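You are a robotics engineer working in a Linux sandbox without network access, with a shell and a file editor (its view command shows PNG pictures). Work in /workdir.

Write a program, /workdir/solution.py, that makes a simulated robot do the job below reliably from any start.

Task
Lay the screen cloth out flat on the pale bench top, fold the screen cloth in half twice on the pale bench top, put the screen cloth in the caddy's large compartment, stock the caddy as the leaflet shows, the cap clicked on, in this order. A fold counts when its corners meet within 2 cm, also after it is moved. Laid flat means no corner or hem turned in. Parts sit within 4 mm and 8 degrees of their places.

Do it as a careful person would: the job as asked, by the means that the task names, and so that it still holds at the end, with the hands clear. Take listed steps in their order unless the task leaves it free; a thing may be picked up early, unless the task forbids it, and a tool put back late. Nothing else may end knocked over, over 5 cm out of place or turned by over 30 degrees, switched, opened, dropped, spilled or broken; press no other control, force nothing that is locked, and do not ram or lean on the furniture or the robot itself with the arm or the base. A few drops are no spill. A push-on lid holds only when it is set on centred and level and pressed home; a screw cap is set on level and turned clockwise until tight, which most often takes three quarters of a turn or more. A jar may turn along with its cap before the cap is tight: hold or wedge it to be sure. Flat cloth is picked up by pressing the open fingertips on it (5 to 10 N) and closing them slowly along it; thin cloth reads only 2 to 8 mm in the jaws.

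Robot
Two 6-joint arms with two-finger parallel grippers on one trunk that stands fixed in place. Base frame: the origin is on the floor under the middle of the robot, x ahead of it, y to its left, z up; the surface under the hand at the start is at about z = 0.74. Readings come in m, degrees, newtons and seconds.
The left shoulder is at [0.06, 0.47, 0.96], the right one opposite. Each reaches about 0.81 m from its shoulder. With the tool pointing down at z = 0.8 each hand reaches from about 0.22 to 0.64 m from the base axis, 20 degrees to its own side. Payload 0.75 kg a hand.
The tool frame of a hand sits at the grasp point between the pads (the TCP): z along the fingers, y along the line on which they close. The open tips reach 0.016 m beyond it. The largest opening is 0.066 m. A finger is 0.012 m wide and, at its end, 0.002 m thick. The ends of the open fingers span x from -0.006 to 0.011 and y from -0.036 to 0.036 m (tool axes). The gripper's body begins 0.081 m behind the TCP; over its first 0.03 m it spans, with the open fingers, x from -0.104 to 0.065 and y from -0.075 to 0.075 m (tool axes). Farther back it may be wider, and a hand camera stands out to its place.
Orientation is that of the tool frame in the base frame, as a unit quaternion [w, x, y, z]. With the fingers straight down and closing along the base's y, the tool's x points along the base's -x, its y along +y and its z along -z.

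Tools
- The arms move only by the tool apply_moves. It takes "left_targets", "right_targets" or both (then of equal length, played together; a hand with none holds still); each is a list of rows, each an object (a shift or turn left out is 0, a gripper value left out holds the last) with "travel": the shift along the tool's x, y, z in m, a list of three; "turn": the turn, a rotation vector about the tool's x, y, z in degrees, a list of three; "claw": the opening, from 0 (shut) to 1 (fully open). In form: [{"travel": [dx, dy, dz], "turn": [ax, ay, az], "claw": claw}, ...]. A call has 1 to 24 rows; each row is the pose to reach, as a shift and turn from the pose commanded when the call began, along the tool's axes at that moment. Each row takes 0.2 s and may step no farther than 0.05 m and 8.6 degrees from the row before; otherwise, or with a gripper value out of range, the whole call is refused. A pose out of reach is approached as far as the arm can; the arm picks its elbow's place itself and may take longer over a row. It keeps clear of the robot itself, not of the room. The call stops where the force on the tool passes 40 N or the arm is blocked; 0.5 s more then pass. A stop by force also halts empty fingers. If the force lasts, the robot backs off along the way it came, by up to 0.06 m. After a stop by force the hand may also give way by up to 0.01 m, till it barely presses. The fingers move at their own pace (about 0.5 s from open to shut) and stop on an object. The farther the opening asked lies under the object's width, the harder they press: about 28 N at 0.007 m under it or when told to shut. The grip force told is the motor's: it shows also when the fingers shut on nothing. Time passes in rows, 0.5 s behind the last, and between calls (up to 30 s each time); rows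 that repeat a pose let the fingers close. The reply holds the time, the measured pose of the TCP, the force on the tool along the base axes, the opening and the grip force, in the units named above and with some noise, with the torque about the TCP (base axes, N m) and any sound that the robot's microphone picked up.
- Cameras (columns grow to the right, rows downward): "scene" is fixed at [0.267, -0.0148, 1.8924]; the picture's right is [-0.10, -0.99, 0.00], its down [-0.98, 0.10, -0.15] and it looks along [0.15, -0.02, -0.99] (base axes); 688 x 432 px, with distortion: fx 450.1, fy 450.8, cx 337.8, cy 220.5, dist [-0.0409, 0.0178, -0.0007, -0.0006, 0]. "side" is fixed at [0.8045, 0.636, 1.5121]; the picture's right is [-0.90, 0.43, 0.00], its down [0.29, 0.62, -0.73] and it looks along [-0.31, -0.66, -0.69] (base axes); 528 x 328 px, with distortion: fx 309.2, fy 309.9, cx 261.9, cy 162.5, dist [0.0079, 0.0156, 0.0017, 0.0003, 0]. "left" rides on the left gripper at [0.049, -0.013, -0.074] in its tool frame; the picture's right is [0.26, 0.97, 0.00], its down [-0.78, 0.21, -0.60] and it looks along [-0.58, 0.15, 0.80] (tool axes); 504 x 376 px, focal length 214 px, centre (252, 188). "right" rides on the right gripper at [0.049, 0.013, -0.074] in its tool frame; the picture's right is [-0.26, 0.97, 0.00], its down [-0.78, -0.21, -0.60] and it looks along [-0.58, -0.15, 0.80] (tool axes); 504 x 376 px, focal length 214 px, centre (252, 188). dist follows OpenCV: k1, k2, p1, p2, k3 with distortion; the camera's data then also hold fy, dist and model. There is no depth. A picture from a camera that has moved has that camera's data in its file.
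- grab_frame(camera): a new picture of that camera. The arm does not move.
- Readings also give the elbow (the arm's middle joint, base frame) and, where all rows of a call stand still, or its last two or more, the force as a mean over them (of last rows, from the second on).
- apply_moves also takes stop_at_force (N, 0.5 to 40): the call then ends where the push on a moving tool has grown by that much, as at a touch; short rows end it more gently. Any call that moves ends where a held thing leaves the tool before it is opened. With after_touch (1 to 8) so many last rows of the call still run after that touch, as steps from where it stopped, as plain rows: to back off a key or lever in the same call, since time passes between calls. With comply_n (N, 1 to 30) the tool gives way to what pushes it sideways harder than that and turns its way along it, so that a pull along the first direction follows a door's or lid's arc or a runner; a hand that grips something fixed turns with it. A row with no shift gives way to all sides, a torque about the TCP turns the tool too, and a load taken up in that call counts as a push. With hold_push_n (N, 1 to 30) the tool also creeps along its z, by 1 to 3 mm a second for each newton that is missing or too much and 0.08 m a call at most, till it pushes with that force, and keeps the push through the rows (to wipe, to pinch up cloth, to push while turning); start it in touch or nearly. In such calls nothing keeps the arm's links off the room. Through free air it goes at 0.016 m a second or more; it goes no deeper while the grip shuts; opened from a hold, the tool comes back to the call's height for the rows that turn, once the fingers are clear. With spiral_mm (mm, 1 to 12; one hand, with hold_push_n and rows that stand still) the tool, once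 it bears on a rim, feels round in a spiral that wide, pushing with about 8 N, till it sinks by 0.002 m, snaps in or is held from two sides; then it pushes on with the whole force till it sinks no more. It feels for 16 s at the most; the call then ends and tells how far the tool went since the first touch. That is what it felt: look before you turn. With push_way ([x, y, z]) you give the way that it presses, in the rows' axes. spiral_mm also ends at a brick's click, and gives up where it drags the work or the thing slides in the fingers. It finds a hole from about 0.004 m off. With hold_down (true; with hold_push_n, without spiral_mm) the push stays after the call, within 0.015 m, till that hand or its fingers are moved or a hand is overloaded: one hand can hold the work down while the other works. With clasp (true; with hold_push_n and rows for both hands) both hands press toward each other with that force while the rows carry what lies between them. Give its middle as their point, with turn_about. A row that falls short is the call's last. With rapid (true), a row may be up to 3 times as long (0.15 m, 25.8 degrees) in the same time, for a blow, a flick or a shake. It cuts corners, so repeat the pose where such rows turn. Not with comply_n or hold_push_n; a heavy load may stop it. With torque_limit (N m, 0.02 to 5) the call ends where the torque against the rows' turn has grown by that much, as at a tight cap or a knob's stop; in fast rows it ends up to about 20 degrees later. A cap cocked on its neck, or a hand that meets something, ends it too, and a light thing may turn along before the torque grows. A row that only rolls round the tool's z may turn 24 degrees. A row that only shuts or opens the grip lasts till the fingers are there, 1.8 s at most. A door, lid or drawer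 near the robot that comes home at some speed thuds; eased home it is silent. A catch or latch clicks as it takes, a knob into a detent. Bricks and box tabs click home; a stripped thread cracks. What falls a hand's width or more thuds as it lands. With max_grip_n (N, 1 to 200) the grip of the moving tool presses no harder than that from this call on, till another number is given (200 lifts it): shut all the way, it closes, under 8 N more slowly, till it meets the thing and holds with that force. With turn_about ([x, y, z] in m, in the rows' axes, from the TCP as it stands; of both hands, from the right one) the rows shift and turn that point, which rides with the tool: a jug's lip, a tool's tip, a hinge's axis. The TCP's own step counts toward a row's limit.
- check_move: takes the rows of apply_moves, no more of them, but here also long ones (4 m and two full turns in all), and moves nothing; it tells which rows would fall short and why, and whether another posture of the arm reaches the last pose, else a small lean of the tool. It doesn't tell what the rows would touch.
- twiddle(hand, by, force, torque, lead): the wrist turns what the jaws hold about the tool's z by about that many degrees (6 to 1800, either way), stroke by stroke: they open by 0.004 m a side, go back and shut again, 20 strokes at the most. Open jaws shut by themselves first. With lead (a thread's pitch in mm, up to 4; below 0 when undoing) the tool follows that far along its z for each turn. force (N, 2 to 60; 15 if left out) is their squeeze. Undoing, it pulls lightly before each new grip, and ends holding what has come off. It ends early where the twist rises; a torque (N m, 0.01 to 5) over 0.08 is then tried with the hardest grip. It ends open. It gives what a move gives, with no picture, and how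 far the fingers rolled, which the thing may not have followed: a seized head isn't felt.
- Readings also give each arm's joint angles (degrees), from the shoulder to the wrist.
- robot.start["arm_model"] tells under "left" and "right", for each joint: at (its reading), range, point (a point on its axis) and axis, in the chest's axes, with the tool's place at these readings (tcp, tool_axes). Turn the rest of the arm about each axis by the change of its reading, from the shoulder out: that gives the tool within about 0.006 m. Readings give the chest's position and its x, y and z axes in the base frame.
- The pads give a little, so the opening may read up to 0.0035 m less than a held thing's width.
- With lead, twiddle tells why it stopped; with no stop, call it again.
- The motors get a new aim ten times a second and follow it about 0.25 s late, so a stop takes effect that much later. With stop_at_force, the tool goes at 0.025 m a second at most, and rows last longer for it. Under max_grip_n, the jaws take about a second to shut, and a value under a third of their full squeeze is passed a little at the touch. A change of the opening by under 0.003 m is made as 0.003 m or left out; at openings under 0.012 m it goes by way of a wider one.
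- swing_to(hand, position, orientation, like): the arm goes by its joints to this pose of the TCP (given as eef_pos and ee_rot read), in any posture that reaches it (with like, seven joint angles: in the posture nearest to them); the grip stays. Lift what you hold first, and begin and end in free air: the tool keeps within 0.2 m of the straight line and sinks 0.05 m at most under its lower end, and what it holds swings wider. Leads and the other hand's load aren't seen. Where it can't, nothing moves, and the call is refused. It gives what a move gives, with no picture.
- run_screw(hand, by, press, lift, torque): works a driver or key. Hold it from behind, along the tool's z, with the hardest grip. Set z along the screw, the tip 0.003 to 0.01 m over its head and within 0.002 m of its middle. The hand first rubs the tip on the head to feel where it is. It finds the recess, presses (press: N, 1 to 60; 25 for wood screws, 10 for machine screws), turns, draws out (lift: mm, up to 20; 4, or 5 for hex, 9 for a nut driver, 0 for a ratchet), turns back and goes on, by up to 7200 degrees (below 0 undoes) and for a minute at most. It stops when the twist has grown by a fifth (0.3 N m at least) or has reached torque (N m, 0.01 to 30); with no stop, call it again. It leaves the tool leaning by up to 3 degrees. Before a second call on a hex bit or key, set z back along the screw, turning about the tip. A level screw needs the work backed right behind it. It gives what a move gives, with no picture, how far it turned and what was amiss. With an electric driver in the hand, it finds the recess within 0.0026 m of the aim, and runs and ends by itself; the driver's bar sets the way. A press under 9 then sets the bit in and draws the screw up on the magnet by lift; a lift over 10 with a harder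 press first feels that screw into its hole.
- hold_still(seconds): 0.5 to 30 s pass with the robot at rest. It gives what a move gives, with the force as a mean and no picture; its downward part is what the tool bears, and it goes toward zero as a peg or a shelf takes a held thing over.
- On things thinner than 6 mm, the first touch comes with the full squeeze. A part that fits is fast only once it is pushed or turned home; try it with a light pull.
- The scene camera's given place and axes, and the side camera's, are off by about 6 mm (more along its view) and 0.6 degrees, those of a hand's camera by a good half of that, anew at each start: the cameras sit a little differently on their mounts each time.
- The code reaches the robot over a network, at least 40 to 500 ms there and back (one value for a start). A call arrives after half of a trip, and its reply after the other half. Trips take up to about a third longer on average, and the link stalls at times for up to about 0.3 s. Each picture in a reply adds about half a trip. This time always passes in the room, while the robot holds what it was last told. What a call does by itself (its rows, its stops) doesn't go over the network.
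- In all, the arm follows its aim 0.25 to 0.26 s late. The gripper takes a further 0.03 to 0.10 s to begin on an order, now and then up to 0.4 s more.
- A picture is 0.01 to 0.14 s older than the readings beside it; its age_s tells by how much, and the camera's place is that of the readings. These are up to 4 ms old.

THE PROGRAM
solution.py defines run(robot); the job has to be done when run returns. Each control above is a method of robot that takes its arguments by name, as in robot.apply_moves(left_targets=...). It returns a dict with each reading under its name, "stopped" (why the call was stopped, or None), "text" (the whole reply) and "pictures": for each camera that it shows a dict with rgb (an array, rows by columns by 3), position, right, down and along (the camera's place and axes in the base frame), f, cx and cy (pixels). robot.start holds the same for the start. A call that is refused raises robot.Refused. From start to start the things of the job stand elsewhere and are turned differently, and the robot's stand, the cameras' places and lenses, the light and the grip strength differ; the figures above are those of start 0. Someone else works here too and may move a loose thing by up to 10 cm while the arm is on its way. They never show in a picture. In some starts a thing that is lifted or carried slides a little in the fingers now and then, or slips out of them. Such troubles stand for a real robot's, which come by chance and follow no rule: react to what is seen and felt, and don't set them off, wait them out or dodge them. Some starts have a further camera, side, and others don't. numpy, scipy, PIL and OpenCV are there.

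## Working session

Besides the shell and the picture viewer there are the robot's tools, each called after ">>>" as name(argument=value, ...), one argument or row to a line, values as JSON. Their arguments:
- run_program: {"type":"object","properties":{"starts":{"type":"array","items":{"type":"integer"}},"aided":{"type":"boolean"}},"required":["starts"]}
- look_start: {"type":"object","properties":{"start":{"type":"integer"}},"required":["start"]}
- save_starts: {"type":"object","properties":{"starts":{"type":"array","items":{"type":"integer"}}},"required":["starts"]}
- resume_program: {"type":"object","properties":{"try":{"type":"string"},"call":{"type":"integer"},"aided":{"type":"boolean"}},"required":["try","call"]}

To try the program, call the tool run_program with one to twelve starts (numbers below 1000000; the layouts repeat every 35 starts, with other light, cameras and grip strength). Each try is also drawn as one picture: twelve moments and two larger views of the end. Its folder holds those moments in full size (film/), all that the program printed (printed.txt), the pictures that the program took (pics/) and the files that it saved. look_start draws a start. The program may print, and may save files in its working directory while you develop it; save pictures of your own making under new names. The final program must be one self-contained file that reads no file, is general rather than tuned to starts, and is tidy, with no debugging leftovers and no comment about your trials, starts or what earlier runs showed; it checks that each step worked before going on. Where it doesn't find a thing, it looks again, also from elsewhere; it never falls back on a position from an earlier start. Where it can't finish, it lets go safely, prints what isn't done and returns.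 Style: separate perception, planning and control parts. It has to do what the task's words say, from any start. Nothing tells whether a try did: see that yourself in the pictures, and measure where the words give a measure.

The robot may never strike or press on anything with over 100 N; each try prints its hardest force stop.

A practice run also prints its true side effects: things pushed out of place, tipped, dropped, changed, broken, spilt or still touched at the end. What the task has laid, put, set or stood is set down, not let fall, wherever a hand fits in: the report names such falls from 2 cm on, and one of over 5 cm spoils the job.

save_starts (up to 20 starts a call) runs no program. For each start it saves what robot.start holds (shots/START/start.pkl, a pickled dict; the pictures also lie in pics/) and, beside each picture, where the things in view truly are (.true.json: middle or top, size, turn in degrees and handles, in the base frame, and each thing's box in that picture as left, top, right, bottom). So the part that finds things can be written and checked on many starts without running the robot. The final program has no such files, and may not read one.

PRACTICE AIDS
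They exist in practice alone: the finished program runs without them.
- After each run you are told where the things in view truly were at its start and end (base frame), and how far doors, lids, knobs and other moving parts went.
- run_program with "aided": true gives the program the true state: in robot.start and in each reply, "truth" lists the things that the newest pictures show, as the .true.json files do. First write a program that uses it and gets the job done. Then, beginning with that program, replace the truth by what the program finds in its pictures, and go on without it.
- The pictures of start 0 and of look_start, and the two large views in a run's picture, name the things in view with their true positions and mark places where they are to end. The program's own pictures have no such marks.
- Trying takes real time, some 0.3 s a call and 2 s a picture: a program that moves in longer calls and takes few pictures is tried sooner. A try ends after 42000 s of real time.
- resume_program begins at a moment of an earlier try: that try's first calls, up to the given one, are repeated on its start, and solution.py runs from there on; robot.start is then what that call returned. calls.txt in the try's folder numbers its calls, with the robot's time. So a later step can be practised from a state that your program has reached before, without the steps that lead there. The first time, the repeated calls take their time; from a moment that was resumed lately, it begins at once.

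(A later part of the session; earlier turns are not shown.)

```bash
cd /workdir/src; cat 23_things_view.py 24_bench.py
```

```text
# ======================================================================================
# Perception: rigid things, found by drawing them into the picture where they fit best
# ======================================================================================

PALETTE = {     # tints, as tints() gives them
    "wood": [(0, 0, 0), (0.01, 0.02, -0.3)],
    "cloth": [(0.02, 0.5, -0.05), (0.02, 0.3, -0.05), (0.04, 0.55, -0.5)],
    "tray": [(-0.35, -0.09, -0.1), (-0.28, -0.13, 0.05), (-0.3, -0.05, -0.7)],
    "grey": [(-0.15, -0.31, -0.4), (-0.17, -0.34, -1.0)],
    "white": [(-0.11, -0.24, 0.15), (-0.1, -0.2, -0.12)],
    "blue": [(-0.45, -0.42, -0.45), (-0.7, -0.52, -0.15), (-0.42, -0.45, 0.0), (-0.3, -0.39, 0.1)],
    "green": [(-0.6, 0.2, -0.12), (-0.45, 0.13, -0.05), (-0.55, 0.17, -0.6)],
    "red": [(0.88, -0.08, -1.0), (0.65, -0.08, -0.8)],
    "orange": [(0.12, 0.25, -0.5)],
    "dark": [(0.02, -0.14, -0.42), (0.02, -0.12, -0.8), (0.0, -0.15, -1.4)]}
TINT_WEIGHTS = np.array([1.0, 1.0, 0.3], np.float32)
CIRCLE = np.array([direction(angle) for angle in range(0, 360, 15)])


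def colour_match(view, colour):
    """From 1 where a pixel has this colour to -1 where it has another; 0 where the fingers are in the way."""
    if "distances" not in view.cache:
        tint = tints(view).astype(np.float32)
        view.cache["distances"] = {name: np.min([length((tint - np.float32(shade)) * TINT_WEIGHTS) for shade in shades], 0)
                                   for name, shades in PALETTE.items()}
    if colour not in view.cache:
        distances = view.cache["distances"]
        other = np.min([distance for name, distance in distances.items() if name != colour], 0)
        match = np.clip(2 * (other - distances[colour]) / (other + distances[colour] + 1e-6), -1, 1)
        view.cache[colour] = np.where(view.hidden, 0, match).astype(np.float32)
    return view.cache[colour]


def finger_mask(view, mount, opening):
    """The pixels that a hand's own fingers cover."""
    mask = np.zeros(view.rgb.shape[:2], np.uint8)
    for sign in (-1, 1):
        points = [[x, sign * y, 0.0148 - rise] for rise in (0, 0.03, 0.07)
                  for x in (-0.0011 - 0.18 * rise, 0.0087 + 0.21 * rise) for y in (opening / 2, opening / 2 + 0.0021 + 0.41 * rise)]
        cv2.fillConvexPoly(mask, cv2.convexHull(view.project(np.array(points), mount).astype(np.int32)), 1)
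    return grow(mask, 3)


def drawing(view, pieces, zoom):
    """Convex pieces (points, colour) as the camera would see them: their numbers from 1 on, and the top left pixel."""
    outlines = [view.project(points).clip(-60, max(view.rgb.shape) + 60) for points, _ in pieces]
    low, high = np.floor(np.vstack(outlines).min(0)) - 1, np.vstack(outlines).max(0) + 2
    labels = np.zeros(((high - low)[::-1] * zoom).astype(int), np.uint8)
    for i in np.argsort([-length(points.mean(0) - view.pose.place) for points, _ in pieces]):
        cv2.fillConvexPoly(labels, cv2.convexHull(((outlines[i] - low) * zoom * 16).astype(np.int32)), int(i) + 1, 8, 4)
    return labels, low


def agreement(view, pieces):
    """How many more pixels speak for the pieces than against them, and how many they cover."""
    size = np.ptp(view.project(np.vstack([points for points, _ in pieces])), axis=0).max()
    zoom = float(np.clip(200 / (size + 1), 0.4, 4).round(1))
    labels, low = drawing(view, pieces, zoom)
    window = np.array([[1 / zoom, 0, low[0]], [0, 1 / zoom, low[1]]])
    total = covered = 0.0
    for i, (_, colour) in enumerate(pieces):
        if colour:
            match = cv2.warpAffine(colour_match(view, colour), window, labels.shape[::-1],
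                                   flags=cv2.INTER_LINEAR | cv2.WARP_INVERSE_MAP)[labels == i + 1]
            total, covered = total + match.sum(), covered + np.count_nonzero(match)
    return total / zoom ** 2, covered / zoom ** 2


def climb(score, start, steps, rounds=2):
    """The values near start for which the score is highest."""
    start, steps = np.array(start, float), np.array(steps, float)
    for scale in (1.0, 0.4)[:rounds]:
        simplex = scale * np.vstack([np.zeros(len(start)), np.eye(len(start))])
        start = start + steps * minimize(lambda x: -score(start + steps * x), simplex[0], method="Nelder-Mead",
                                         options={"initial_simplex": simplex, "xatol": 0.04, "fatol": np.inf}).x
    return start


@dataclass(frozen=True)
class Part:
    """A part that is round about its axis. Bands are (height, radius, height, radius) in mm, and a colour."""
    name: str
    bands: tuple
    telltales: tuple              # the bands whose colours give it away
    grip_height: float
    grip_width: float
    lying_tilt: float = 90.0
    least_lean: float = 0.0       # the fingers must come at this angle to its axis, or more
    soft: tuple = ()              # the bands that give in a grip

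    @property
    def height(self):
        return self.bands[-1][2] / 1000

    @property
    def profile(self):
        return np.array([band[:4] for band in self.bands]).reshape(-1, 2) / 1000

    @property
    def rings(self):
        """The heights and radii at which it ends, steps in or out, or changes colour."""
        rings = [self.bands[0][:2], self.bands[-1][2:4]]
        for below, above in zip(self.bands, self.bands[1:]):
            if abs(below[3] - above[1]) > 0.9:
                rings += [below[2:4], above[:2]]
            elif below[4] != above[4]:
                rings.append(above[:2])
        return np.array(rings) / 1000


BOTTLE = Part("screen cleaner", ((0, 17.6, 23, 18, None), (23, 18, 76.6, 18, "blue"), (76.6, 18, 86, 18, "white"),
                                 (86, 18, 90.5, 14.2, "white"), (90.5, 11.2, 103, 11.2, "white"),
                                 (103, 6.6, 118, 6.5, "white")), (1, 4), 0.064, 0.036)
CAP = Part("pump cap", ((0, 13, 31, 13, "blue"),), (0,), 0.022, 0.027)
BRUSH = Part("dusting brush", ((0, 8, 12, 8, None), (12, 8, 64.3, 8, "orange"), (64.3, 8.3, 79.2, 8.3, None),
                               (79.2, 7.5, 104, 12, "dark"), (104, 12, 112, 8.6, "dark")), (1, 4), 0.058, 0.016, 88, 38)
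TUBE = Part("swab tube", ((0, 13, 34, 13, "white"), (34, 13, 74, 13, "green"), (74, 13, 78.7, 13, None),
                          (78.7, 13.4, 90, 13.4, "green")), (3,), 0.07, 0.027)
BULB = Part("air bulb", ((0, 15, 18.4, 15, "red"), (18.4, 15, 33, 22.5, "red"), (33, 22.5, 46, 25, "red"),
                         (46, 25, 62, 20.5, "red"), (62, 20.5, 78, 7.5, "red"), (78, 5.4, 122, 1.8, "dark")),
            (3,), 0.051, 0.05, 78, soft=(1, 2, 3))
PARTS = (BOTTLE, CAP, BRUSH, TUBE, BULB)


@dataclass
class Sighting:
    """Where a part is. The score tells which share of its picture bears that out, less the share against."""
    part: Part
    foot: np.ndarray
    axis: np.ndarray
    score: float = 0.0

    def at(self, height):
        return self.foot + np.multiply.outer(height, self.axis)

    @property
    def middle(self):
        return self.at(self.part.height / 2)

    @property
    def tilt(self):
        return float(np.degrees(np.arccos(np.clip(self.axis[2], -1, 1))))

    @property
    def standing(self):
        return self.tilt < 45

    def carried(self, start, goal):
        """Where the part gets to as the hand that holds it goes from one pose to another."""
        return Sighting(self.part, goal.point(start.local(self.foot)), goal.axes @ start.axes.T @ self.axis)

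    def balls(self):
        heights = np.linspace(0, self.part.height, 9)
        radii = np.interp(heights, *self.part.profile.T)
        return np.c_[self.at(np.clip(heights, radii, np.maximum(self.part.height - radii, radii))), radii]

    def solids(self):
        if self.standing:
            return [Solid(self.foot[:2], self.at(high / 1000)[2], max(near, far) / 1000) for _, near, high, far, _ in self.part.bands]
        radius = self.part.profile[:, 1].max()
        return [Solid(self.middle[:2], self.middle[2] + radius, radius, (self.part.height / 2, 0), heading(self.axis))]

    def pieces(self):
        across = unit(np.cross(self.axis, [0.31, 0.83, 0.47]))
        circle = CIRCLE @ np.array([across, np.cross(self.axis, across)])
        rings = [self.at(height) + radius * circle for height, radius in self.part.profile]
        return [(np.vstack(rings[2 * i:2 * i + 2]), band[4]) for i, band in enumerate(self.part.bands)]

    def edges(self, eye):
        """Points on the edges that the part shows to an eye, and the ways in which the edges run there."""
        level = (eye - self.foot) @ self.axis
        towards = eye - self.at(level)
        frame = np.array([unit(towards), np.cross(self.axis, unit(towards))])
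        spoke = lambda angle: np.stack([np.cos(angle), np.sin(angle)], -1) @ frame
        points, ways = [], []
        for (low, near), (high, far) in np.delete(self.part.profile.reshape(-1, 2, 2), self.part.soft, 0):
            slope, heights = (far - near) / (high - low), np.arange(low + 0.001, high, 0.002)
            grazing = (near + slope * (level - low)) / length(towards)
            for angle in (np.arccos(grazing), -np.arccos(grazing)) if abs(grazing) < 1 else ():
                points.append(self.at(heights) + np.outer(near + slope * (heights - low), spoke(angle)))
                ways.append(np.tile(self.axis + slope * spoke(angle), (len(heights), 1)))
        for height, radius in self.part.rings:
            angles = np.arange(0, 2 * np.pi, 0.0015 / radius)
            points.append(self.at(height) + radius * spoke(angles))
            ways.append(spoke(angles + np.pi / 2))
        points, ways = np.vstack(points), np.vstack(ways)
        rays = points[:, None] + unit(eye - points)[:, None] * np.geomspace(0.001, 0.1, 12)[:, None] - self.foot
        heights = rays @ self.axis
        within = np.interp(heights, *self.part.profile.T, left=0, right=0) - length(rays - heights[..., None] * self.axis)
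        shown = (within < 0.0002).all(1)
        return points[shown], ways[shown]

    def scored(self, view):
        total, covered = agreement(view, self.pieces())
        self.score = total / max(covered, 30)
        return self


def resting(part, middle, floor, bearing=None):
    """A part with its middle over a place: standing, or lying with its top towards the bearing."""
    axis = UP if bearing is None else rot_z(bearing) @ rot_y(part.lying_tilt) @ UP
    lowest = (part.profile @ [axis[2], -length(axis[:2])]).min()
    return Sighting(part, at_height(middle[:2] - axis[:2] * part.height / 2, floor - lowest), axis)


def fit_resting(view, guess, floor):
    count = 2 if guess.standing else 3
    place = lambda x: resting(guess.part, x[:2], floor, *x[2:])
    best = climb(lambda x: agreement(view, place(x).pieces())[0], [*guess.middle[:2], heading(guess.axis)][:count],
                 [0.004, 0.004, 10][:count])
    return place(best).scored(view)


def crispness(view, sighting, scale, above=0.0):
    """From 0 to 1: how clearly the picture has the part's edges, within scale pixels, from some height up."""
    if ("logs", scale) not in view.cache:
        view.cache["logs", scale] = log_colours(view.rgb, 0.7 * scale) * np.float32([1.5, 1.5, 1.0])
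    points, ways = sighting.edges(view.pose.place)
    pixels = view.project(points)
    shown = view.inside(pixels, 2) & (sample(view.hidden, pixels) == 0) & (points[:, 2] > above)
    if shown.sum() < 10:
        return 0.0
    step = scale * normals_of(pixels[shown], view.project(points[shown] + 0.0005 * ways[shown]))
    one, other = remap(view.cache["logs", scale], np.float32([pixels[shown] + step, pixels[shown] - step]))
    contrast = length(one - other)
    return float((contrast / (contrast + 0.15)).sum() / (shown.sum() + 0.1 * (~shown).sum()))


def fit_edges(view, moved, steps, starts, above=0.0):
    """The sighting, of all that moved gives for values of about the size of steps, whose edges show best."""
    steps = np.array(steps)
    merit = lambda x, scale: crispness(view, moved(x), scale, above) - 0.006 * np.log1p((x / steps) ** 2).sum()
    starts = starts[:1] + sorted(starts[1:], key=lambda x: -merit(x, 3))[:2]
    fits = [climb(lambda x: merit(x, 1), climb(lambda x: merit(x, 3), start, steps, 1), steps / 2, 1) for start in starts]
    best = moved(max(fits, key=lambda x: merit(x, 1)))
    return replace(best, score=crispness(view, best, 1, above))


def fit_held(view, guess, hand):
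    """A part between the pads: it may have slid, or turned about the line on which they close."""
    def moved(x):
        turn = turn_matrix(np.radians(x[3] * hand.axes[:, 1] + x[4] * np.cross(hand.axes[:, 1], guess.axis)))
        return Sighting(guess.part, hand.point(x[:3]) + turn @ (guess.foot - hand.place), turn @ guess.axis)

    slides = [np.r_[-slide * UP @ hand.axes, turn, 0] for slide in (0, 0.004, 0.008, 0.012, 0.017, -0.005)
              for turn in (0, -5, 5, -10, 10, -16, 16, -23, 23, -31, 31)]
    seen = fit_edges(view.unmasked(), moved, [0.002, 0.001, 0.002, 2, 0.7], slides)
    return replace(seen, axis=guess.axis) if seen.axis @ guess.axis > np.cos(np.radians(3)) else seen


def fit_seated(view, guess, above):
    """A part that should stand in its place, though maybe a little aslant or too high."""
    moved = lambda x: Sighting(guess.part, guess.foot + x[:3], unit(guess.axis + np.r_[np.radians(x[3:]), 0]))
    starts = [[x, y, 0, 0, 0] for x in (0, -0.004, 0.004) for y in (0, -0.004, 0.004)]
    return fit_edges(view, moved, [0.002, 0.002, 0.001, 1, 1], starts, above)


def guesses_at(view, part, floor_at):
    """Ways in which a part could stand or lie where one of its telltale colours shows."""
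    for low, _, high, radius, colour in (part.bands[i] for i in part.telltales):
        least = 0.5 * (radius / 1000 * view.focal[0] / (view.pose.place[2] - BENCH_Z)) ** 2
        _, _, stats, centres = cv2.connectedComponentsWithStats((colour_match(view, colour) > 0.2).astype(np.uint8))
        sized = (stats[1:, cv2.CC_STAT_AREA] > least) & (stats[1:, cv2.CC_STAT_AREA] < 400 * least)
        for pixel, bearing in itertools.product(centres[1:][sized], [None, *range(0, 360, 30)]):
            band = resting(part, np.zeros(2), BENCH_Z, bearing).at((low + high) / 2000)
            middle = (view.on_plane(pixel, band[2]) - band)[:2]
            if floor_at(middle):
                yield resting(part, middle, floor_at(middle), bearing)


def find_part(view, part, floor_at):
    """The best fit of a part, standing or lying, wherever floor_at gives a floor for it; None if there is none."""
    guesses = sorted(guesses_at(view, part, floor_at), key=lambda guess: -guess.scored(view).score)
    best = [guess for guess in guesses if guess.standing][:3] + [guess for guess in guesses if not guess.standing][:3]
    fits = [fit_resting(view, guess, floor_at(guess.middle)) for guess in best]
    merit = lambda fit: agreement(view, fit.pieces())[0] * fit.score * (1.0 if fit.standing else 0.75)
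    return max([fit for fit in fits if fit.score > 0.1], key=merit, default=None)


def hide(view, sighting, margin=2):
    """The same picture with a part's pixels taken out of account."""
    labels, low = drawing(view, sighting.pieces(), 1)
    covered = cv2.warpAffine(labels, np.c_[np.eye(2), low], view.rgb.shape[1::-1], flags=cv2.INTER_NEAREST) > 0
    return view.without(grow(covered, margin))


def find_parts(view, floor_at, parts, least):
    """Sightings by part. What one part explains is not used for the next, for the cap is as blue as the label."""
    found = {}
    for part in parts:
        sighting = find_part(view, part, floor_at)
        if sighting and sighting.score > least:
            found[part] = sighting
            view = hide(view, sighting)
    return found


def fit_box(view, box, colour):
    """A box on the bench, moved and turned to where its colour is."""
    moved = lambda x: replace(box, middle=x[:2], yaw=x[2])
    pieces = lambda x: [(moved(x).corners(), colour)]
    best = climb(lambda x: agreement(view, pieces(x))[0], [*box.middle, box.yaw], [0.008, 0.008, 3])
    total, covered = agreement(view, pieces(best))
    return moved(best), total / max(covered, 1)


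def find_box(view, box, colour, floor_at):
    """The best fit of a box of known size anywhere on the bench; None if there is none."""
    grid, fits = Grid(np.array([0.15, -0.8]), np.array([0.8, 0.6]), 0.004), []
    match = remap(colour_match(view, colour), grid.pixels(view, box.top)) * (floor_at(grid.xy) > 0)
    for patch in blobs(shrink(grow(match > 0.1, 3), 5), smallest=box.half[0] * box.half[1] / grid.cell ** 2)[:2]:
        middle, _, angle = cv2.minAreaRect(grid.xy[patch].astype(np.float32))
        fits += [fit_box(view, replace(box, middle=np.array(middle), yaw=wrap(angle, 90) + turn), colour) for turn in (0, 90)]
    box, score = max(fits, key=lambda fit: fit[1], default=(None, 0.0))
    return box if score > 0.15 else None


def find_bench_corner(view):
    """The near left corner of the bench top."""
    grid = Grid(np.array([0.05, -0.4]), np.array([0.7, 0.75]), 0.002)
    wood = remap(wood_mask(view), grid.pixels(view))
    edge = lambda shares: int(np.cumsum(shares - 0.3).argmax())
    front = edge(wood[:, grid.xy[0, :, 1] < 0.3].mean(1))
    left = grid.shape[1] - 1 - edge(wood[:front].mean(0)[::-1])
    return grid.xy[front, left]


# ======================================================================================
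# Perception: the caddy's sockets, and what is known of the bench
# ======================================================================================

BENCH_WIDTH = 1.24
LINING = 0.004                    # the floors of the tray and the caddy lie this high above the bench
TRAY = Solid(np.zeros(2), BENCH_Z + 0.018, half=(0.04, 0.125))
CADDY = Solid(np.zeros(2), BENCH_Z + 0.036, half=(0.14, 0.106))
COMPARTMENT = Solid(np.array([-0.036, 0.0]), BENCH_Z + LINING, half=(0.1, 0.101))
SOCKETS = {     # from left to right as the leaflet has them: place in the caddy, height and middle radius of the rim
    BOTTLE: ((0.103, 0.0762), 0.0357, 0.021), BRUSH: ((0.103, 0.0282), 0.0357, 0.0103),
    TUBE: ((0.103, -0.0148), 0.0357, 0.0155), BULB: ((0.103, -0.072), 0.0252, 0.0175)}
COLLAR = 0.103                    # the height on the bottle of the collar over which the cap goes
CAP_SEAT = 0.0925                 # the height on the bottle of the cap's lower edge when it is on


def rim_points(caddy, part, wider=0.0):
    place, height, radius = SOCKETS[part]
    circle = np.array([direction(angle) for angle in range(0, 360, 8)])
    return np.c_[caddy.place(place) + (radius + wider) * circle, np.full(len(circle), BENCH_Z + height)]


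def rim_in_view(view, caddy, part):
    """Which points of a socket's rim the picture shows."""
    pixels = view.project(rim_points(caddy, part))
    return view.inside(pixels, 3) & (sample(view.hidden, pixels) == 0)


def fit_sockets(view, caddy, part, empty):
    """The caddy moved to where the empty sockets' rims shine, one of them best; and how clearly that one shows."""
    shade = np.log(blur(view.rgb.mean(2), 0.6) + 4)
    moved = lambda x: replace(caddy, middle=caddy.middle + x)

    def shine(box, which):
        hole, inner, outer, beside = (sample(shade, view.project(rim_points(box, which, wider)))
                                      for wider in (-0.0022, -0.0008, 0.0008, 0.0022))
        steps = (inner - hole).clip(-0.1, 0.3) + (outer - beside).clip(-0.1, 0.3)
        return (steps * rim_in_view(view, box, which)).mean()

    everywhere = itertools.product(np.arange(-0.015, 0.0151, 0.0015), repeat=2)
    rough = max(everywhere, key=lambda x: sum(shine(moved(x), which) for which in empty))
    best = moved(climb(lambda x: shine(moved(x), part), rough, [0.001, 0.001]))
    return best, shine(best, part)


class Bench:
    """What is known of the bench top and the things on it."""

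    def __init__(self, scene):
        self.corner = find_bench_corner(scene)
        self.tray = self.caddy = self.cloth = None
        self.loose, self.seated = {}, []
        self.update(scene)
        if self.caddy is None or self.tray is None:
            raise Trouble("the caddy and the tray are not both in view")

    def place(self, back, right):
        """The point so far behind the bench's front edge and so far from its left edge."""
        return self.corner + [back, -right]

    def floor_at(self, places):
        """The height on which a part would rest; 0 off the part of the bench that is in use."""
        places = np.asarray(places)[..., :2]
        in_use = (abs(places - self.place(0.23, BENCH_WIDTH / 2)) < [0.23, BENCH_WIDTH / 2]).all(-1)
        lined = sum(box.beside(places) < 0 for box in (self.tray, self.caddy) if box)
        return in_use * (BENCH_Z + LINING * lined)

    def seat(self, part):
        """The part in its place in the caddy."""
        foot = at_height(self.caddy.place(SOCKETS[BOTTLE if part is CAP else part][0]), BENCH_Z + LINING)
        return Sighting(part, foot + (part is CAP) * CAP_SEAT * UP, UP)

    def without_seated(self, view, but=None):
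        for part in self.seated:
            view = view if part is but else hide(view, self.seat(part), margin=4)
        return view

    def in_seat(self, view, part):
        """Whether a picture from close by shows the part in its place."""
        seat = self.seat(part)
        seen = fit_seated(self.without_seated(view, but=part) if part is not CAP else view, seat, CADDY.top)
        log('in_seat', part.name, mm(seen.middle - seat.middle), 'tilt %.1f score %.2f' % (seen.tilt, seen.score), true_part(RIG[0], part))  #D
        shot(view, 'seat', seen.pieces())  #D
        return seen.score > 0.42 and length(seen.middle - seat.middle) < 0.007 and seen.tilt < 7

    def note_caddy(self, caddy):
        self.caddy = replace(caddy, yaw=wrap(caddy.yaw, 180))

    def update(self, scene):
        """Take in a picture of the scene camera. The slim brush is too faint in it, but its ring is on the tray."""
        tray, caddy = find_box(scene, TRAY, "tray", self.floor_at), find_box(scene, CADDY, "grey", self.floor_at)
        if caddy and (not self.caddy or length(caddy.middle - self.caddy.middle) > 0.012):
            self.note_caddy(caddy)
        if tray and (not self.tray or length(tray.middle - self.tray.middle) > 0.012):
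            if not self.tray or BRUSH in self.loose and length(self.loose[BRUSH].foot[:2] - self.tray.middle) < 0.02:
                self.loose[BRUSH] = resting(BRUSH, tray.middle, BENCH_Z + LINING)
            self.tray = tray
        self.cloth = see_cloth(scene, self.floor_at)
        wanted = [part for part in PARTS if part is not BRUSH and part not in self.seated]
        self.loose.update(find_parts(self.without_seated(scene), self.floor_at, wanted, least=0.2))

    def update_from_hand(self, view, part):
        """Look for a part in a picture of a hand's camera."""
        wanted = [other for other in ([BOTTLE] if part is CAP else []) + [part] if other not in self.seated]
        found = find_parts(self.without_seated(view), self.floor_at, wanted, least=0.38)
        self.loose.update(found)
        return found.get(part)

    def fixtures(self):
        """The wall on the right, the leads, and the leaflet that leans away at the back."""
        back = [Solid(self.place(depth + 0.3, BENCH_WIDTH / 2), BENCH_Z + top, half=(0.3, BENCH_WIDTH / 2))
                for depth, top in ((0.475, 0.07), (0.51, 0.15), (0.55, 0.3))]
        return back + [Solid(self.place(0.3, BENCH_WIDTH + 0.3), 2.0, half=(1.0, 0.3)),
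                       Solid(self.place(0.45, 1.15), BENCH_Z + 0.012, half=(0.21, 0.07))]

    def caddy_solids(self):
        caddy = self.caddy
        return caddy.hollow(BENCH_Z + LINING) + [Solid(caddy.place((0.0655, 0)), caddy.top, 0.0015, (0, caddy.half[1]), caddy.yaw)] + [
            Solid(caddy.place(place), BENCH_Z + height, radius + 0.001) for place, height, radius in SOCKETS.values()]

    def solids(self, without=()):
        sightings = [sighting for sighting in (*self.loose.values(), *map(self.seat, self.seated)) if sighting.part not in without]
        return (self.fixtures() + self.tray.hollow(BENCH_Z + LINING) + self.caddy_solids()
                + [solid for sighting in sightings for solid in sighting.solids()])
```

```bash
cd /workdir/src; cat 30_plan_base.py 31_plan_hands.py 32_plan_parts.py
```

```text
# ======================================================================================
# Planning: reach, room and ways through free air
# ======================================================================================

JOINT_LIMITS = np.array([[-165, 165], [-98, 67.5], [20, 170], [-120, 120], [12, 120], [-168, 168]])
SAFE_Z = BENCH_Z + 0.16           # empty fingertips at this height pass over all that stands near


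def reach_left(errors, pose):
    """How many degrees the tightest joint has to spare at a pose; negative out of reach."""
    joints = errors.motor_angles(pose)
    return float(min((joints - JOINT_LIMITS[:, 0]).min(), (JOINT_LIMITS[:, 1] - joints).min()))


def leaning(side, place, yaw, lean):
    """Tool axes that close across the heading yaw, and lean away from the shoulder."""
    radial = heading(np.asarray(place)[:2] - SHOULDER[side][:2])
    return rot_z(radial) @ rot_y(-lean) @ rot_z(-radial) @ hand_axes(yaw)


def ball_box(low, high, radius):
    """Balls (x, y, z, radius) that fill a box."""
    ticks = [np.linspace(a + radius, b - radius, int(np.ceil((b - a) / radius / 1.3))) for a, b in zip(low, high)]
    return np.array([[*centre, radius * 1.1] for centre in itertools.product(*ticks)])


HAND_BALLS = np.vstack([ball_box([-0.042, -0.075, -0.125], [0.042, 0.075, -0.081], 0.02),
                        ball_box([-0.04, -0.04, -0.2], [0.04, 0.04, -0.125], 0.035),
                        ball_box([-0.116, -0.026, -0.145], [-0.04, 0.026, -0.085], 0.025),
                        ball_box([0.03, -0.03, -0.11], [0.068, 0.03, -0.066], 0.018)])


def hand_balls(pose, opening):
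    """The hand as balls (x, y, z, radius) in the base frame. The fingers taper towards their tips."""
    rise = np.array([0.002, 0.008, 0.015, 0.024, 0.035, 0.048, 0.063, 0.08])
    radius = 0.002 + 0.19 * rise
    fingers = [np.c_[TIP[0] + edge * 0.004 + 0 * rise, sign * (opening / 2 + radius), TIP[2] - rise, radius]
               for sign in (-1, 1) for edge in (-1, 1)]
    balls = np.vstack([*fingers, HAND_BALLS])
    return np.c_[pose.point(balls[:, :3]), balls[:, 3]]


def arm_balls(side, pose, opening=FULL_OPENING):
    joints, wrist = inverse(side, pose), pose.place - HAND * pose.axes[:, 2]
    elbow = SHOULDER[side] + rot_z(MIRROR[side] * joints[0]) @ rot_y(joints[1]) @ UPPER_ARM
    return np.vstack([hand_balls(pose, opening), np.c_[np.linspace(wrist, elbow, 7), np.full(7, 0.042)]])


def arms_apart(poses):
    left, right = (arm_balls(side, poses[side]) for side in SIDES)
    return float((cdist(left[:, :3], right[:, :3]) - left[:, 3:] - right[:, 3]).min())


def clearance(balls, solids):
    """The least distance between the balls and the solids, as far as it is under 0.03."""
    low, high = (balls[:, :3] - balls[:, 3:]).min(0), (balls[:, :3] + balls[:, 3:]).max(0)
    middle, extent = (low + high)[:2] / 2, length(high[:2] - low[:2]) / 2
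    near = [solid for solid in solids if solid.top > low[2] - 0.03
            and np.hypot(*(solid.middle[:2] - middle)) < extent + np.hypot(*solid.half) + solid.radius + 0.03]
    return min([float((solid.distance(balls[:, :3]) - balls[:, 3]).min()) for solid in near], default=0.03)


def polar_pose(side, azimuth, reach, z, lean=0.0, twist=0.0):
    """A pose at an azimuth (towards the robot's middle) and a reach from the shoulder."""
    yaw = MIRROR[side] * azimuth
    return Pose(at_height(SHOULDER[side][:2] + reach * direction(yaw), z),
                hand_axes(yaw, lean) @ rot_z(-MIRROR[side] * twist))


def stowed(side):
    """Over the robot's own base, where the hand hides nothing of the bench."""
    return polar_pose(side, 88, 0.24, 1.04)


def paths_apart(paths):
    """The least distance between the arms as they follow their paths row by row."""
    count = max(len(path) for path in paths.values())
    return min(arms_apart({side: path[min(row, len(path) - 1)] for side, path in paths.items()}) for row in range(count))


def transit(starts, goals, speed):
    """Paths that take the hands to their goals, one waiting for the other where they would meet."""
    paths = {side: around(side, starts[side], goals[side], speed) if side in goals else [starts[side]] for side in SIDES}
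    options = [paths] + [{**paths, side: [starts[side]] * wait + paths[side]} for wait in (4, 8, 16, 32) for side in goals]
    for option in options:
        if paths_apart(option) > 0.015:
            return {side: option[side] for side in goals}
    return None


# ======================================================================================
# Planning: pinches, and ways for one or two hands that hold the cloth
# ======================================================================================

PINCH_OPENING = 0.035
ROW_STEP = 0.03


def reaching(errors, tip, yaw, least=0.0):
    """The most upright pose that brings the fingertips to a point; None out of reach."""
    pose_at = lambda lean: Pose.with_tip(tip, leaning(errors.side, tip, yaw, lean))
    spare = lambda lean: reach_left(errors, pose_at(lean)) - 1.5
    for lean in np.arange(least, 91, 6.0):
        if spare(lean) >= 0:
            return pose_at(lean if lean == least else brentq(spare, lean - 6, lean, xtol=0.2))
    return None


def filled_in(keys, turning=6.0):
    """Rows from key to key; a key is x, y, z, a heading, and anything else that changes evenly."""
    keys = np.array(keys, float)
    counts = np.maximum(length(np.diff(keys[:, :3], axis=0)) / ROW_STEP, abs(np.diff(keys[:, 3])) / turning).astype(int) + 1
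    return np.vstack([np.linspace(a, b, count + 1)[1:] for a, b, count in zip(keys, keys[1:], counts)])


def hand_path(errors, rows):
    """Poses for rows of x, y, z and yaw; None if one is out of reach."""
    path = []
    for row in rows:
        path.append(reaching(errors, np.array(row[:3]), row[3]))
        if path[-1] is None:
            return None
    return path


def bar_paths(errors, rows, twists):
    """Poses of both hands for rows that give the line between their tips: its middle, heading and length."""
    paths = {}
    for side in SIDES:
        paths[side] = hand_path(errors[side], [[*(row[:2] + MIRROR[side] * row[4] / 2 * direction(row[3])), row[2],
                                                row[3] + twists[side]] for row in np.array(rows, float)])
        if paths[side] is None:
            return None
    return paths


def paths_clear(paths, solids, margin=0.004):
    """Whether hands with shut fingers keep clear of each other and of the solids."""
    if paths is None or (len(paths) == 2 and paths_apart(paths) < 0.008):
        return False
    return all(clearance(hand_balls(pose, 0.004), solids) > margin for path in paths.values() for pose in path)


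@dataclass
class Spot:
    """A place on the cloth to pinch. The fingers raise a ridge with this heading, give or take the slack."""
    place: np.ndarray
    ridge: float
    slack: float = 30.0
    opening: float = PINCH_OPENING


@dataclass
class Pinch:
    """A way to pinch a spot: the pose with both fingertips on the bench."""
    pose: Pose
    yaw: float
    opening: float
    cost: float

    def above(self, height):
        return self.pose.shifted(UP * height)


def pinches(errors, spot, solids):
    """The ways for one hand to pinch a spot, best first."""
    found, radial = [], heading(spot.place - SHOULDER[errors.side][:2])
    for flip, off in itertools.product((0, 180), np.arange(-90, 90, 10.0)):
        if abs(off) > spot.slack:
            continue
        yaw = radial + wrap(spot.ridge + flip + off - radial)
        for lean in (0, 8, 15, -10, 21, 26, -20, 31, 36, 40):
            option = Pinch(Pose.with_tip(at_height(spot.place, BENCH_Z), hand_axes(yaw, lean)), yaw, spot.opening,
                           (off / 30) ** 2 + (lean / 35) ** 2 + (abs(yaw - radial) / 200) ** 2)
            if (all(reach_left(errors, option.above(height)) > 0.5 for height in (-0.004, SAFE_Z - BENCH_Z))
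                    and all(clearance(hand_balls(option.above(height), spot.opening + 0.004), solids) > 0.003
                            for height in (0, 0.02, 0.05, 0.08))):
                found.append(option)
                break
    return sorted(found, key=lambda option: option.cost)


def pinch_pairs(errors, spots, solids):
    """The ways to pinch two spots, the first with the left hand, best first."""
    left, right = (pinches(errors[side], spot, solids) for side, spot in zip(SIDES, spots))
    for pair in sorted(itertools.product(left, right), key=lambda pair: pair[0].cost + pair[1].cost):
        if arms_apart({side: option.pose for side, option in zip(SIDES, pair)}) > 0.015:
            yield dict(zip(SIDES, pair))


def bar_between(grips):
    """The key of the line between two pinches, and each hand's yaw against that line."""
    left, right = (grips[side].pose.tip for side in SIDES)
    way = -90 + wrap(heading(right - left) + 90)
    return np.r_[(left + right) / 2, way, length(right - left)], {side: grips[side].yaw - way for side in SIDES}


# ======================================================================================
# Planning: taking a part from one place to another
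# ======================================================================================

PADS = np.array([TIP[0], 0.0, 0.0])          # midway between the pads, in tool axes
CARRY_Z = BENCH_Z + 0.044                    # a foot at this height passes over the tray and the caddy
OVER_CADDY_Z = BENCH_Z + 0.053


def wide_opening(part):
    return min(part.grip_width + 0.022, FULL_OPENING)


def narrow_opening(part):
    return min(max(part.grip_width + 0.012, 0.03), FULL_OPENING)


def grasp_pose(sighting, yaw, lean):
    """The hand on a part. The lean is that against the part's axis; on a lying part the yaw is 0 or 180."""
    frame = np.eye(3) if sighting.standing else rot_z(heading(sighting.axis)) @ rot_y(sighting.tilt)
    axes = frame @ hand_axes(yaw, lean)
    pose = Pose(sighting.at(sighting.part.grip_height) - axes @ PADS, axes)
    floor = (sighting.balls() @ [0, 0, 1, -1]).min()
    too_low = floor + 0.002 - (pose.tip[2] - 0.005 * abs(axes[2, 0]))
    return pose.shifted(axes[:, 2] * max(too_low, 0) / axes[2, 2])


def drawn_back(pose, z=SAFE_Z - 0.012):
    """The pose from which the hand comes in along its fingers, with its tips above all that stands near."""
    shift = pose.axes[:, 2] * max(z - pose.tip[2], 0.04) / min(pose.axes[2, 2], -0.5)
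    return pose.shifted(np.minimum(shift, [0.02, 1, 1]))


def grasp_cost(errors, pose, opening, solids, cloth):
    """What speaks against a grasp and the way to it; None if it cannot be made."""
    way = [Pose(place, pose.axes) for place in np.linspace(pose.place, drawn_back(pose).place, 5)]
    spare = min(reach_left(errors, step) for step in (way[0], way[-1], pose.shifted(UP * 0.05)))
    if spare < 2:
        return None
    balls = np.vstack([hand_balls(step, opening) for step in way])
    room = clearance(balls, solids)
    if room < 0.002 or (pose.point(HAND_BALLS[:, :3])[:, 2] - HAND_BALLS[:, 3]).min() < BENCH_Z + 0.006:
        return None
    fingers = pose.point(TIP + np.outer([-1, 1], [0, opening / 2, 0]))
    on_cloth = max(cloth.depth(fingers).max() + 0.012, 0) if cloth else 0
    twist = wrap(heading(-pose.axes[:, 0]) - heading(pose.place - SHOULDER[errors.side]))
    return (max(0.02 - room, 0) / 0.01) ** 2 + (max(12 - spare, 0) / 10) ** 2 + on_cloth / 0.01 + (twist / 120) ** 2


def best_grasp(errors, sighting, lean, opening, solids, cloth=None):
    """The cost and the yaw of the best grasp with a given lean; None if there is none."""
    yaws = range(0, 360, 15) if sighting.standing else [0 if lean > 0 else 180]
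    costs = [(grasp_cost(errors, grasp_pose(sighting, yaw, lean), opening, solids, cloth), yaw) for yaw in yaws]
    return min([option for option in costs if option[0] is not None], default=None)


@dataclass
class Transfer:
    """How one hand takes a part and where it brings it."""
    side: str
    lean: float
    take_yaw: float
    goal: Sighting
    put_yaw: float
    cost: float


def plan_transfer(errors, bench, sighting, goals):
    """The best way to take a part to the first of the goals that can be reached; None if none can."""
    part, solids = sighting.part, bench.solids(without=[sighting.part])
    leans = [lean for lean in (0, 12, 22, 30, 38, 45, 52) if lean >= part.least_lean] if sighting.standing else (52, 58, -48, -54)
    takes = {lean: best_grasp(errors, sighting, lean, wide_opening(part), solids, bench.cloth) for lean in leans}
    takes = {lean: take for lean, take in takes.items() if take}
    for goal in goals if takes else ():
        around_goal = bench.solids(without=[part, BOTTLE]) if goal.foot[2] > CARRY_Z else solids
        puts = {lean: best_grasp(errors, goal, lean, narrow_opening(part), around_goal) for lean in takes}
        plans = [Transfer(errors.side, lean, takes[lean][1], goal, put[1], takes[lean][0] + put[0] + (lean / 40) ** 2)
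                 for lean, put in puts.items() if put]
        if plans:
            return min(plans, key=lambda plan: plan.cost)
    return None


def pose_to_put(hand, held, goal, yaw):
    """The hand's pose that brings the part it holds upright to a goal, with the fingers closing across the yaw."""
    across = unit(np.cross(hand.axes[:, 1], held.axis))
    now = np.array([across, np.cross(held.axis, across), held.axis]).T
    axes = rot_z(yaw) @ now.T @ hand.axes
    return Pose(goal.foot - axes @ hand.local(held.foot), axes)


def level_path(side, start, goal, vias, speed=0.16):
    """Poses that turn only about the upright while the hand goes by way of some places."""
    swivel = lambda pose: wrap(heading(pose.axes[:, 1]) - 90 - heading(pose.place - SHOULDER[side]))
    turn = swivel(goal) - swivel(start) + heading(goal.place - SHOULDER[side]) - heading(start.place - SHOULDER[side])
    places = np.array([start.place, *vias, goal.place])
    way = np.r_[0, np.cumsum(length(np.diff(places, axis=0)) + 1e-6)]
    rest = turn_vector((rot_z(turn) @ start.axes).T @ goal.axes)
    count = int(max(way[-1] / (speed * ROW_TIME), abs(turn) / 7) * 1.6) + 2
    return [Pose(np.array([np.interp(t * way[-1], way, column) for column in places.T]),
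                 rot_z(t * turn) @ start.axes @ turn_matrix(t * rest)) for t in eased(count)]


def carry_path(errors, hand, held, goal, solids):
    """A way for a hand with an upright part: low, round what stands in the way, else over it. None if there is none."""
    def fits(path, margin):
        return all(reach_left(errors, pose) > 0.5 and
                   clearance(np.vstack([hand_balls(pose, held.part.grip_width), held.carried(hand, pose).balls()]), solids)
                   > min(margin, 0.002 + 0.4 * min(length(pose.place - end.place) for end in (hand, goal)))
                   for pose in path[len(path) // 2::2] + path[:len(path) // 2:2])

    z = max(hand.place[2], goal.place[2])
    detour = lambda via: length(via - hand.place) + length(via - goal.place)
    vias = sorted((np.array([x, y, z]) for x in np.arange(0.28, 0.67, 0.048) for y in np.arange(-0.62, 0.5, 0.06)), key=detour)
    over = hand.place[2] + SAFE_Z - 0.02 - held.foot[2]
    routes = [[]] + [[via] for via in vias[:70]] + [[at_height(hand.place, over), at_height(goal.place, over)]]
    tall = [solid for solid in solids if solid.top > CARRY_Z]
    solids = tall or solids
    for margin, route in itertools.product((0.018, 0.006), routes):
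        path = level_path(errors.side, hand, goal, route)
        if fits(path, margin):
            return path
    return None


def free_spots(bench, part, keep_out, cost):
    """Places on the bench where a part could stand with room for a hand round it, cheapest first."""
    spots = np.array([bench.place(back, right) for back in np.arange(0.06, 0.42, 0.02) for right in np.arange(0.07, 1.11, 0.02)])
    solids = bench.solids(without=[part])
    room = np.min([solid.beside(spots) - (0.025 if solid.top < CARRY_Z else 0.045) for solid in solids], 0)
    free = room > part.grip_width / 2
    for solid in keep_out:
        free &= solid.beside(spots) > 0
    if bench.cloth:
        free &= bench.cloth.depth(spots) < -0.06
    spots = spots[free][np.argsort(cost(spots[free]) - 2 * np.minimum(room[free], 0.05))]
    chosen = []
    for spot in spots:
        if len(chosen) < 8 and all(length(spot - other) > 0.035 for other in chosen):
            chosen.append(spot)
    return [resting(part, spot, BENCH_Z) for spot in chosen]


def peeping_pose(rig_arm, bench, hand, held, view, pose, solids):
    """A pose close to the given one from which the camera sees the rim of the held part's socket past the part."""
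    mount, best = rig_arm.camera_on_hand(), None
    for shift in sorted(itertools.product((0, 0.02, -0.02), (0, -0.025, 0.025, -0.045, 0.045)), key=length):
        there = pose.shifted(at_height(shift, 0))
        load = held.carried(hand, there)
        balls = np.vstack([hand_balls(there, held.part.grip_width), load.balls()])
        if reach_left(rig_arm, there) > 1.5 and clearance(balls, [solid for solid in solids if solid.top > CARRY_Z]) > 0.006:
            seen = view.without(False)
            seen.pose = Pose(there.point(mount.place), there.axes @ mount.axes)
            share = rim_in_view(bench.without_seated(hide(seen, load, margin=5)), bench.caddy, held.part).mean()
            if best is None or share > best[0] + 0.1:
                best = share, there
    return best[1] if best else pose
```

```bash
cd /workdir/src; cat 50_control.py 60_setup.py
```

```text
# ======================================================================================
# Control: soft arms that follow true poses
# ======================================================================================

ROW_TIME, ROWS_PER_CALL = 0.2, 24
ROW_SHIFT, ROW_TURN = 0.048, 8.2


def quaternion(axes):
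    x, y, z, w = Rotation.from_matrix(axes).as_quat()
    return [float(w), float(x), float(y), float(z)]


def eased(count):
    """Shares of a way after each of count rows, with a soft start and stop."""
    t = np.arange(1, count + 1) / count
    return t - 0.6 * np.sin(2 * np.pi * t) / (2 * np.pi)


def rows_needed(start, goal, speed):
    turn = np.degrees(length(turn_vector(start.axes.T @ goal.axes)))
    return int(np.ceil(1.6 * max(length(goal.place - start.place) / (speed * ROW_TIME), turn / 7.0, 0.6)))


def straight(start, goal, speed=0.15, count=None):
    """Poses that take the fingertips along a straight line."""
    turn = turn_vector(start.axes.T @ goal.axes)
    return [Pose.with_tip(start.tip + t * (goal.tip - start.tip), start.axes @ turn_matrix(t * turn))
            for t in eased(count or rows_needed(start, goal, speed))]


def around(side, start, goal, speed=0.2):
    """Poses that take the hand round its shoulder, never twisting the wrist past its stop."""
    def coordinates(pose):
        reach = pose.place - SHOULDER[side]
        axes = rot_z(-heading(reach)) @ pose.axes
        axis = np.cross(-UP, axes[:, 2])
        lean = unit(axis) * np.arctan2(length(axis), -axes[2, 2])
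        twist = heading((turn_matrix(-lean) @ axes @ FINGERS_DOWN)[:, 0])
        return np.r_[heading(reach), length(reach[:2]), reach[2], twist, lean]

    def pose_at(c):
        return Pose(SHOULDER[side] + at_height(c[1] * direction(c[0]), c[2]),
                    rot_z(c[0]) @ turn_matrix(c[4:]) @ rot_z(c[3]) @ FINGERS_DOWN)

    first, change = coordinates(start), coordinates(goal) - coordinates(start)
    fine = [pose_at(first + t * change) for t in np.linspace(0, 1, 9)]
    count = int(np.ceil(sum(rows_needed(a, b, speed) - 0.5 for a, b in zip(fine, fine[1:]))))
    return [pose_at(first + t * change) for t in eased(count)]


class Arm:
    """One arm: its errors, where it was told to be, and where the motors say it is."""

    def __init__(self, side):
        self.side, self.errors = side, ArmErrors(side)
        self.joints = self.command = self.aim = None
        self.way, self.trim = np.ones(6), np.zeros(6)
        self.width = self.opening = FULL_OPENING
        self.force, self.in_step = np.zeros(3), False

    def update(self, reply):
        w, x, y, z = reply[self.side + "_ee_rot"]
        read = Pose(np.array(reply[self.side + "_eef_pos"]), Rotation.from_quat([x, y, z, w]).as_matrix())
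        self.joints, self.width = inverse(self.side, read), reply[self.side + "_gripper_width"]
        self.force = np.array(reply.get(self.side + "_mean force", reply[self.side + "_contact_force"]))

    @property
    def pose(self):
        return self.errors.true_pose(self.joints)

    @property
    def goal(self):
        return self.errors.true_pose(self.aim)

    def lag(self):
        """By how much each joint stays off its command, from weight and from friction."""
        shoulder, elbow, wrist = gravity_levers(self.aim)
        sag = np.array([0, 3.0 * shoulder, 1.6 * elbow, 0, 1.2 * wrist, 0])
        friction = np.array([0.06, 0.17 + 1.7 * shoulder, 0.42, 0.08, 0.2, 0.15])
        return sag - friction * self.way + self.trim

    def command_for(self, pose):
        """Take aim at a true pose and give the pose to command for it."""
        aim = self.errors.motor_angles(pose)
        self.way = np.clip(self.way + (aim - self.aim) / 0.04, -1, 1)
        self.aim = aim
        return forward(self.side, aim - self.lag())

    def lost_command(self):
        """After a stop, the commanded pose is the measured one."""
        self.aim, self.way, self.in_step = self.joints.copy(), np.zeros(6), False
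        self.command = forward(self.side, self.aim)


class Rig:
    """The robot: moves in true poses, and pictures with true camera poses."""

    def __init__(self, robot):
        self.robot, self.arms = robot, {side: Arm(side) for side in SIDES}
        self.scene_pose, self.reply, self.heard = None, None, ""
        self.take(robot.start)
        for arm in self.arms.values():
            arm.lost_command()

    def take(self, reply):
        self.reply, self.heard = reply, self.heard + str(reply.get("heard") or "")
        for arm in self.arms.values():
            arm.update(reply)
        return reply

    @property
    def errors(self):
        return {side: arm.errors for side, arm in self.arms.items()}

    def swing(self, side, pose):
        """Go to a pose through free air; this also makes the commanded pose known exactly."""
        arm = self.arms[side]
        arm.trim, arm.in_step = np.zeros(6), True
        arm.command = arm.command_for(pose)
        reply = self.take(self.robot.swing_to(hand=side, position=arm.command.place.tolist(),
                                              orientation=quaternion(arm.command.axes)))
        if reply["stopped"]:
            arm.lost_command()

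    def play(self, paths, openings=None, **options):
        """Follow a list of true poses with each hand named; openings gives widths, one or one a row."""
        openings = openings or {}
        count = max([len(path) for path in paths.values()] + [np.size(widths) for widths in openings.values()])
        padded = lambda items: list(items) + [items[-1]] * (count - len(items))
        sides = [side for side in SIDES if side in paths or side in openings]
        commands = {side: [self.arms[side].command_for(pose) for pose in padded(paths[side])] if side in paths
                    else [self.arms[side].command] * count for side in sides}
        widths = {side: padded(np.atleast_1d(openings[side])) for side in openings}
        steps, last = [], {side: self.arms[side].command for side in sides}
        for i in range(count):
            pieces = max(self.pieces(last[side], commands[side][i]) for side in sides)
            for k in range(1, pieces + 1):
                steps.append({side: (self.between(last[side], commands[side][i], k / pieces),
                                     widths[side][i] if side in widths else None) for side in sides})
            last = {side: commands[side][i] for side in sides}
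        size = int(np.ceil(len(steps) / np.ceil(len(steps) / ROWS_PER_CALL)))
        for first in range(0, len(steps), size):
            chunk = steps[first:first + size]
            rows = {side + "_targets": [self.row(self.arms[side], *step[side]) for step in chunk] for side in sides}
            reply = self.take(self.robot.apply_moves(**rows, **options))
            for side in sides:
                self.arms[side].command, width = chunk[-1][side]
                if width is not None:
                    self.arms[side].opening = width
                if reply["stopped"]:
                    self.arms[side].lost_command()
            if reply["stopped"]:
                break
        return reply

    @staticmethod
    def pieces(start, goal):
        turn = np.degrees(length(turn_vector(start.axes.T @ goal.axes)))
        return int(max(length(goal.place - start.place) / ROW_SHIFT, turn / ROW_TURN)) + 1

    @staticmethod
    def between(start, goal, share):
        return Pose(start.place + share * (goal.place - start.place),
                    start.axes @ turn_matrix(share * turn_vector(start.axes.T @ goal.axes)))

    @staticmethod
    def row(arm, pose, width):
        row = {"travel": arm.command.local(pose.place).tolist(),
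               "turn": np.degrees(turn_vector(arm.command.axes.T @ pose.axes)).tolist()}
        if width is not None:
            row["claw"] = float(np.clip(width / FULL_OPENING, 0, 1))
        return row

    def move(self, side, *poses, speed=0.15, opening=None, **options):
        """Go straight through the poses, one after the other."""
        stations = [self.arms[side].goal, *poses]
        path = [pose for a, b in zip(stations, stations[1:]) for pose in straight(a, b, speed)]
        return self.play({side: path}, None if opening is None else {side: opening}, **options)

    def glide(self, goals, speed=0.15, openings=None, **options):
        """Take each hand named straight to its goal, all in the same time."""
        count = max(rows_needed(self.arms[side].goal, goal, speed) for side, goal in goals.items())
        return self.play({side: straight(self.arms[side].goal, goal, count=count) for side, goal in goals.items()},
                         openings, **options)

    def travel(self, goals, speed=0.25, openings=None):
        """Take each hand named round its shoulder to its goal, clear of the other arm."""
        paths = transit({side: arm.goal for side, arm in self.arms.items()}, goals, speed)
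        if paths is None:
            for side in SIDES:
                self.play({side: around(side, self.arms[side].goal, stowed(side), speed)})
            paths = transit({side: arm.goal for side, arm in self.arms.items()}, goals, speed)
        if paths is None:
            raise Trouble("the arms are in each other's way")
        return self.play(paths, openings)

    def withdraw(self, side):
        """Draw the hand back along its fingers to a safe height, and learn its commanded pose anew if that is in doubt."""
        arm = self.arms[side]
        if arm.goal.tip[2] < SAFE_Z - 0.015:
            self.move(side, drawn_back(arm.goal))
        if not arm.in_step or length(arm.pose.tip - arm.goal.tip) > 0.006:
            self.swing(side, arm.pose.shifted(UP * 0.01))

    def stow(self, *sides):
        for side in sides:
            self.withdraw(side)
        away = [side for side in sides if length(self.arms[side].goal.place - stowed(side).place) > 0.02]
        if away:
            self.travel({side: stowed(side) for side in away}, speed=0.3)

    def fetch(self, side, pose, opening):
        """Bring one empty hand to a pose in free air, with the other out of the way."""
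        self.stow(*(other for other in SIDES if other != side))
        self.withdraw(side)
        self.travel({side: pose}, openings={side: opening})
        self.withdraw(side)

    def settle(self, side, tolerance=0.001, tries=3):
        """In free air, trim the command until the hand is at its goal."""
        arm = self.arms[side]
        for _ in range(tries):
            if length(arm.pose.tip - arm.goal.tip) < tolerance:
                break
            error = arm.aim - arm.joints
            turned = (error * arm.way < 0) & (abs(error) > 0.1)
            arm.trim -= np.where(turned, 0.0, error * (abs(error) > 0.03))
            arm.way = np.where(turned, np.sign(error), arm.way)
            self.play({side: [arm.goal] * 2})

    def ease_down(self, side, pose):
        """Come down to a pose in free air by small steps, trimming the command after each."""
        arm = self.arms[side]
        for height in (0.007, 0.0035, 0.0):
            self.play({side: straight(arm.goal, pose.shifted(UP * height), speed=0.04) + [pose.shifted(UP * height)]})
            arm.trim -= np.clip(0.8 * (arm.aim - arm.joints), -0.4, 0.4)

    def grip(self, openings, rows=3, **options):
        """Take the fingers of each hand named to a width, evenly over some rows."""
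        widths = {side: np.linspace(self.arms[side].width, width, rows + 1)[1:] for side, width in openings.items()}
        return self.play({}, widths, **options)

    def look(self, camera, frames=1):
        pictures = [self.robot.grab_frame(camera=camera)["pictures"][camera] for _ in range(frames)]
        view = View({**pictures[-1], "rgb": np.mean([picture["rgb"] for picture in pictures], axis=0, dtype=np.float32)})
        if camera in SIDES:
            axes = view.pose.axes @ CAMERA_AXES[camera].T
            view.joints = inverse(camera, Pose(view.pose.place - axes @ CAMERA_PLACE[camera], axes))
            arm = self.arms[camera]
            view.pose, view.hidden = arm.errors.camera_pose(view.joints), finger_mask(view, arm.errors.camera_on_hand(), arm.width)
        elif self.scene_pose is not None:
            view.pose = self.scene_pose
        return view


# ======================================================================================
# The job: getting ready
# ======================================================================================

SURVEY_POSES = {        # azimuth, reach, height, lean, twist
    "left": [(58, 0.42, 0.97, 0, -20), (48, 0.54, 0.95, 0, 30), (45, 0.62, 0.94, 25, -30), (35, 0.48, 0.94, -10, -60),
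             (20, 0.42, 0.94, 0, 60), (25, 0.32, 0.95, 10, 0), (60, 0.56, 0.94, 20, -70), (38, 0.46, 0.98, -15, 70)],
    "right": [(50, 0.40, 0.97, 0, -20), (48, 0.54, 0.95, 0, 30), (45, 0.62, 0.94, 25, -30), (28, 0.52, 0.92, -10, -50),
              (10, 0.50, 0.92, 0, 60), (25, 0.32, 0.92, 10, 0), (30, 0.56, 0.90, 15, -70), (35, 0.44, 0.96, -15, 70)]}


def get_ready(rig):
    """Clear the scene camera's view and calibrate the cameras and arms on the bench top."""
    for side in SIDES:
        here = rig.arms[side].pose
        rig.swing(side, Pose(at_height(here.place, max(here.place[2], 1.0)), hand_axes(0)))
    rig.travel({side: stowed(side) for side in SIDES}, openings={side: FULL_OPENING for side in SIDES})
    scene, views = rig.look("scene", 3), {side: [] for side in SIDES}
    given = scene.pose
    for attempt in range(2):
        for side in SIDES:
            for azimuth, reach, z, lean, twist in SURVEY_POSES[side]:
                rig.travel({side: polar_pose(side, azimuth - 6 * attempt, reach - 0.04 * attempt, z, lean, twist)})
                views[side].append(rig.look(side))
            rig.travel({side: stowed(side)})
        scene.pose, errors = given, {side: ArmErrors(side) for side in SIDES}
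        misfit = calibrate(scene, views, errors)
        if misfit < 6:
            rig.scene_pose = scene.pose
            for side in SIDES:
                rig.arms[side].errors = errors[side]
            return scene
    raise Trouble("the cameras could not be calibrated on the bench top")
```

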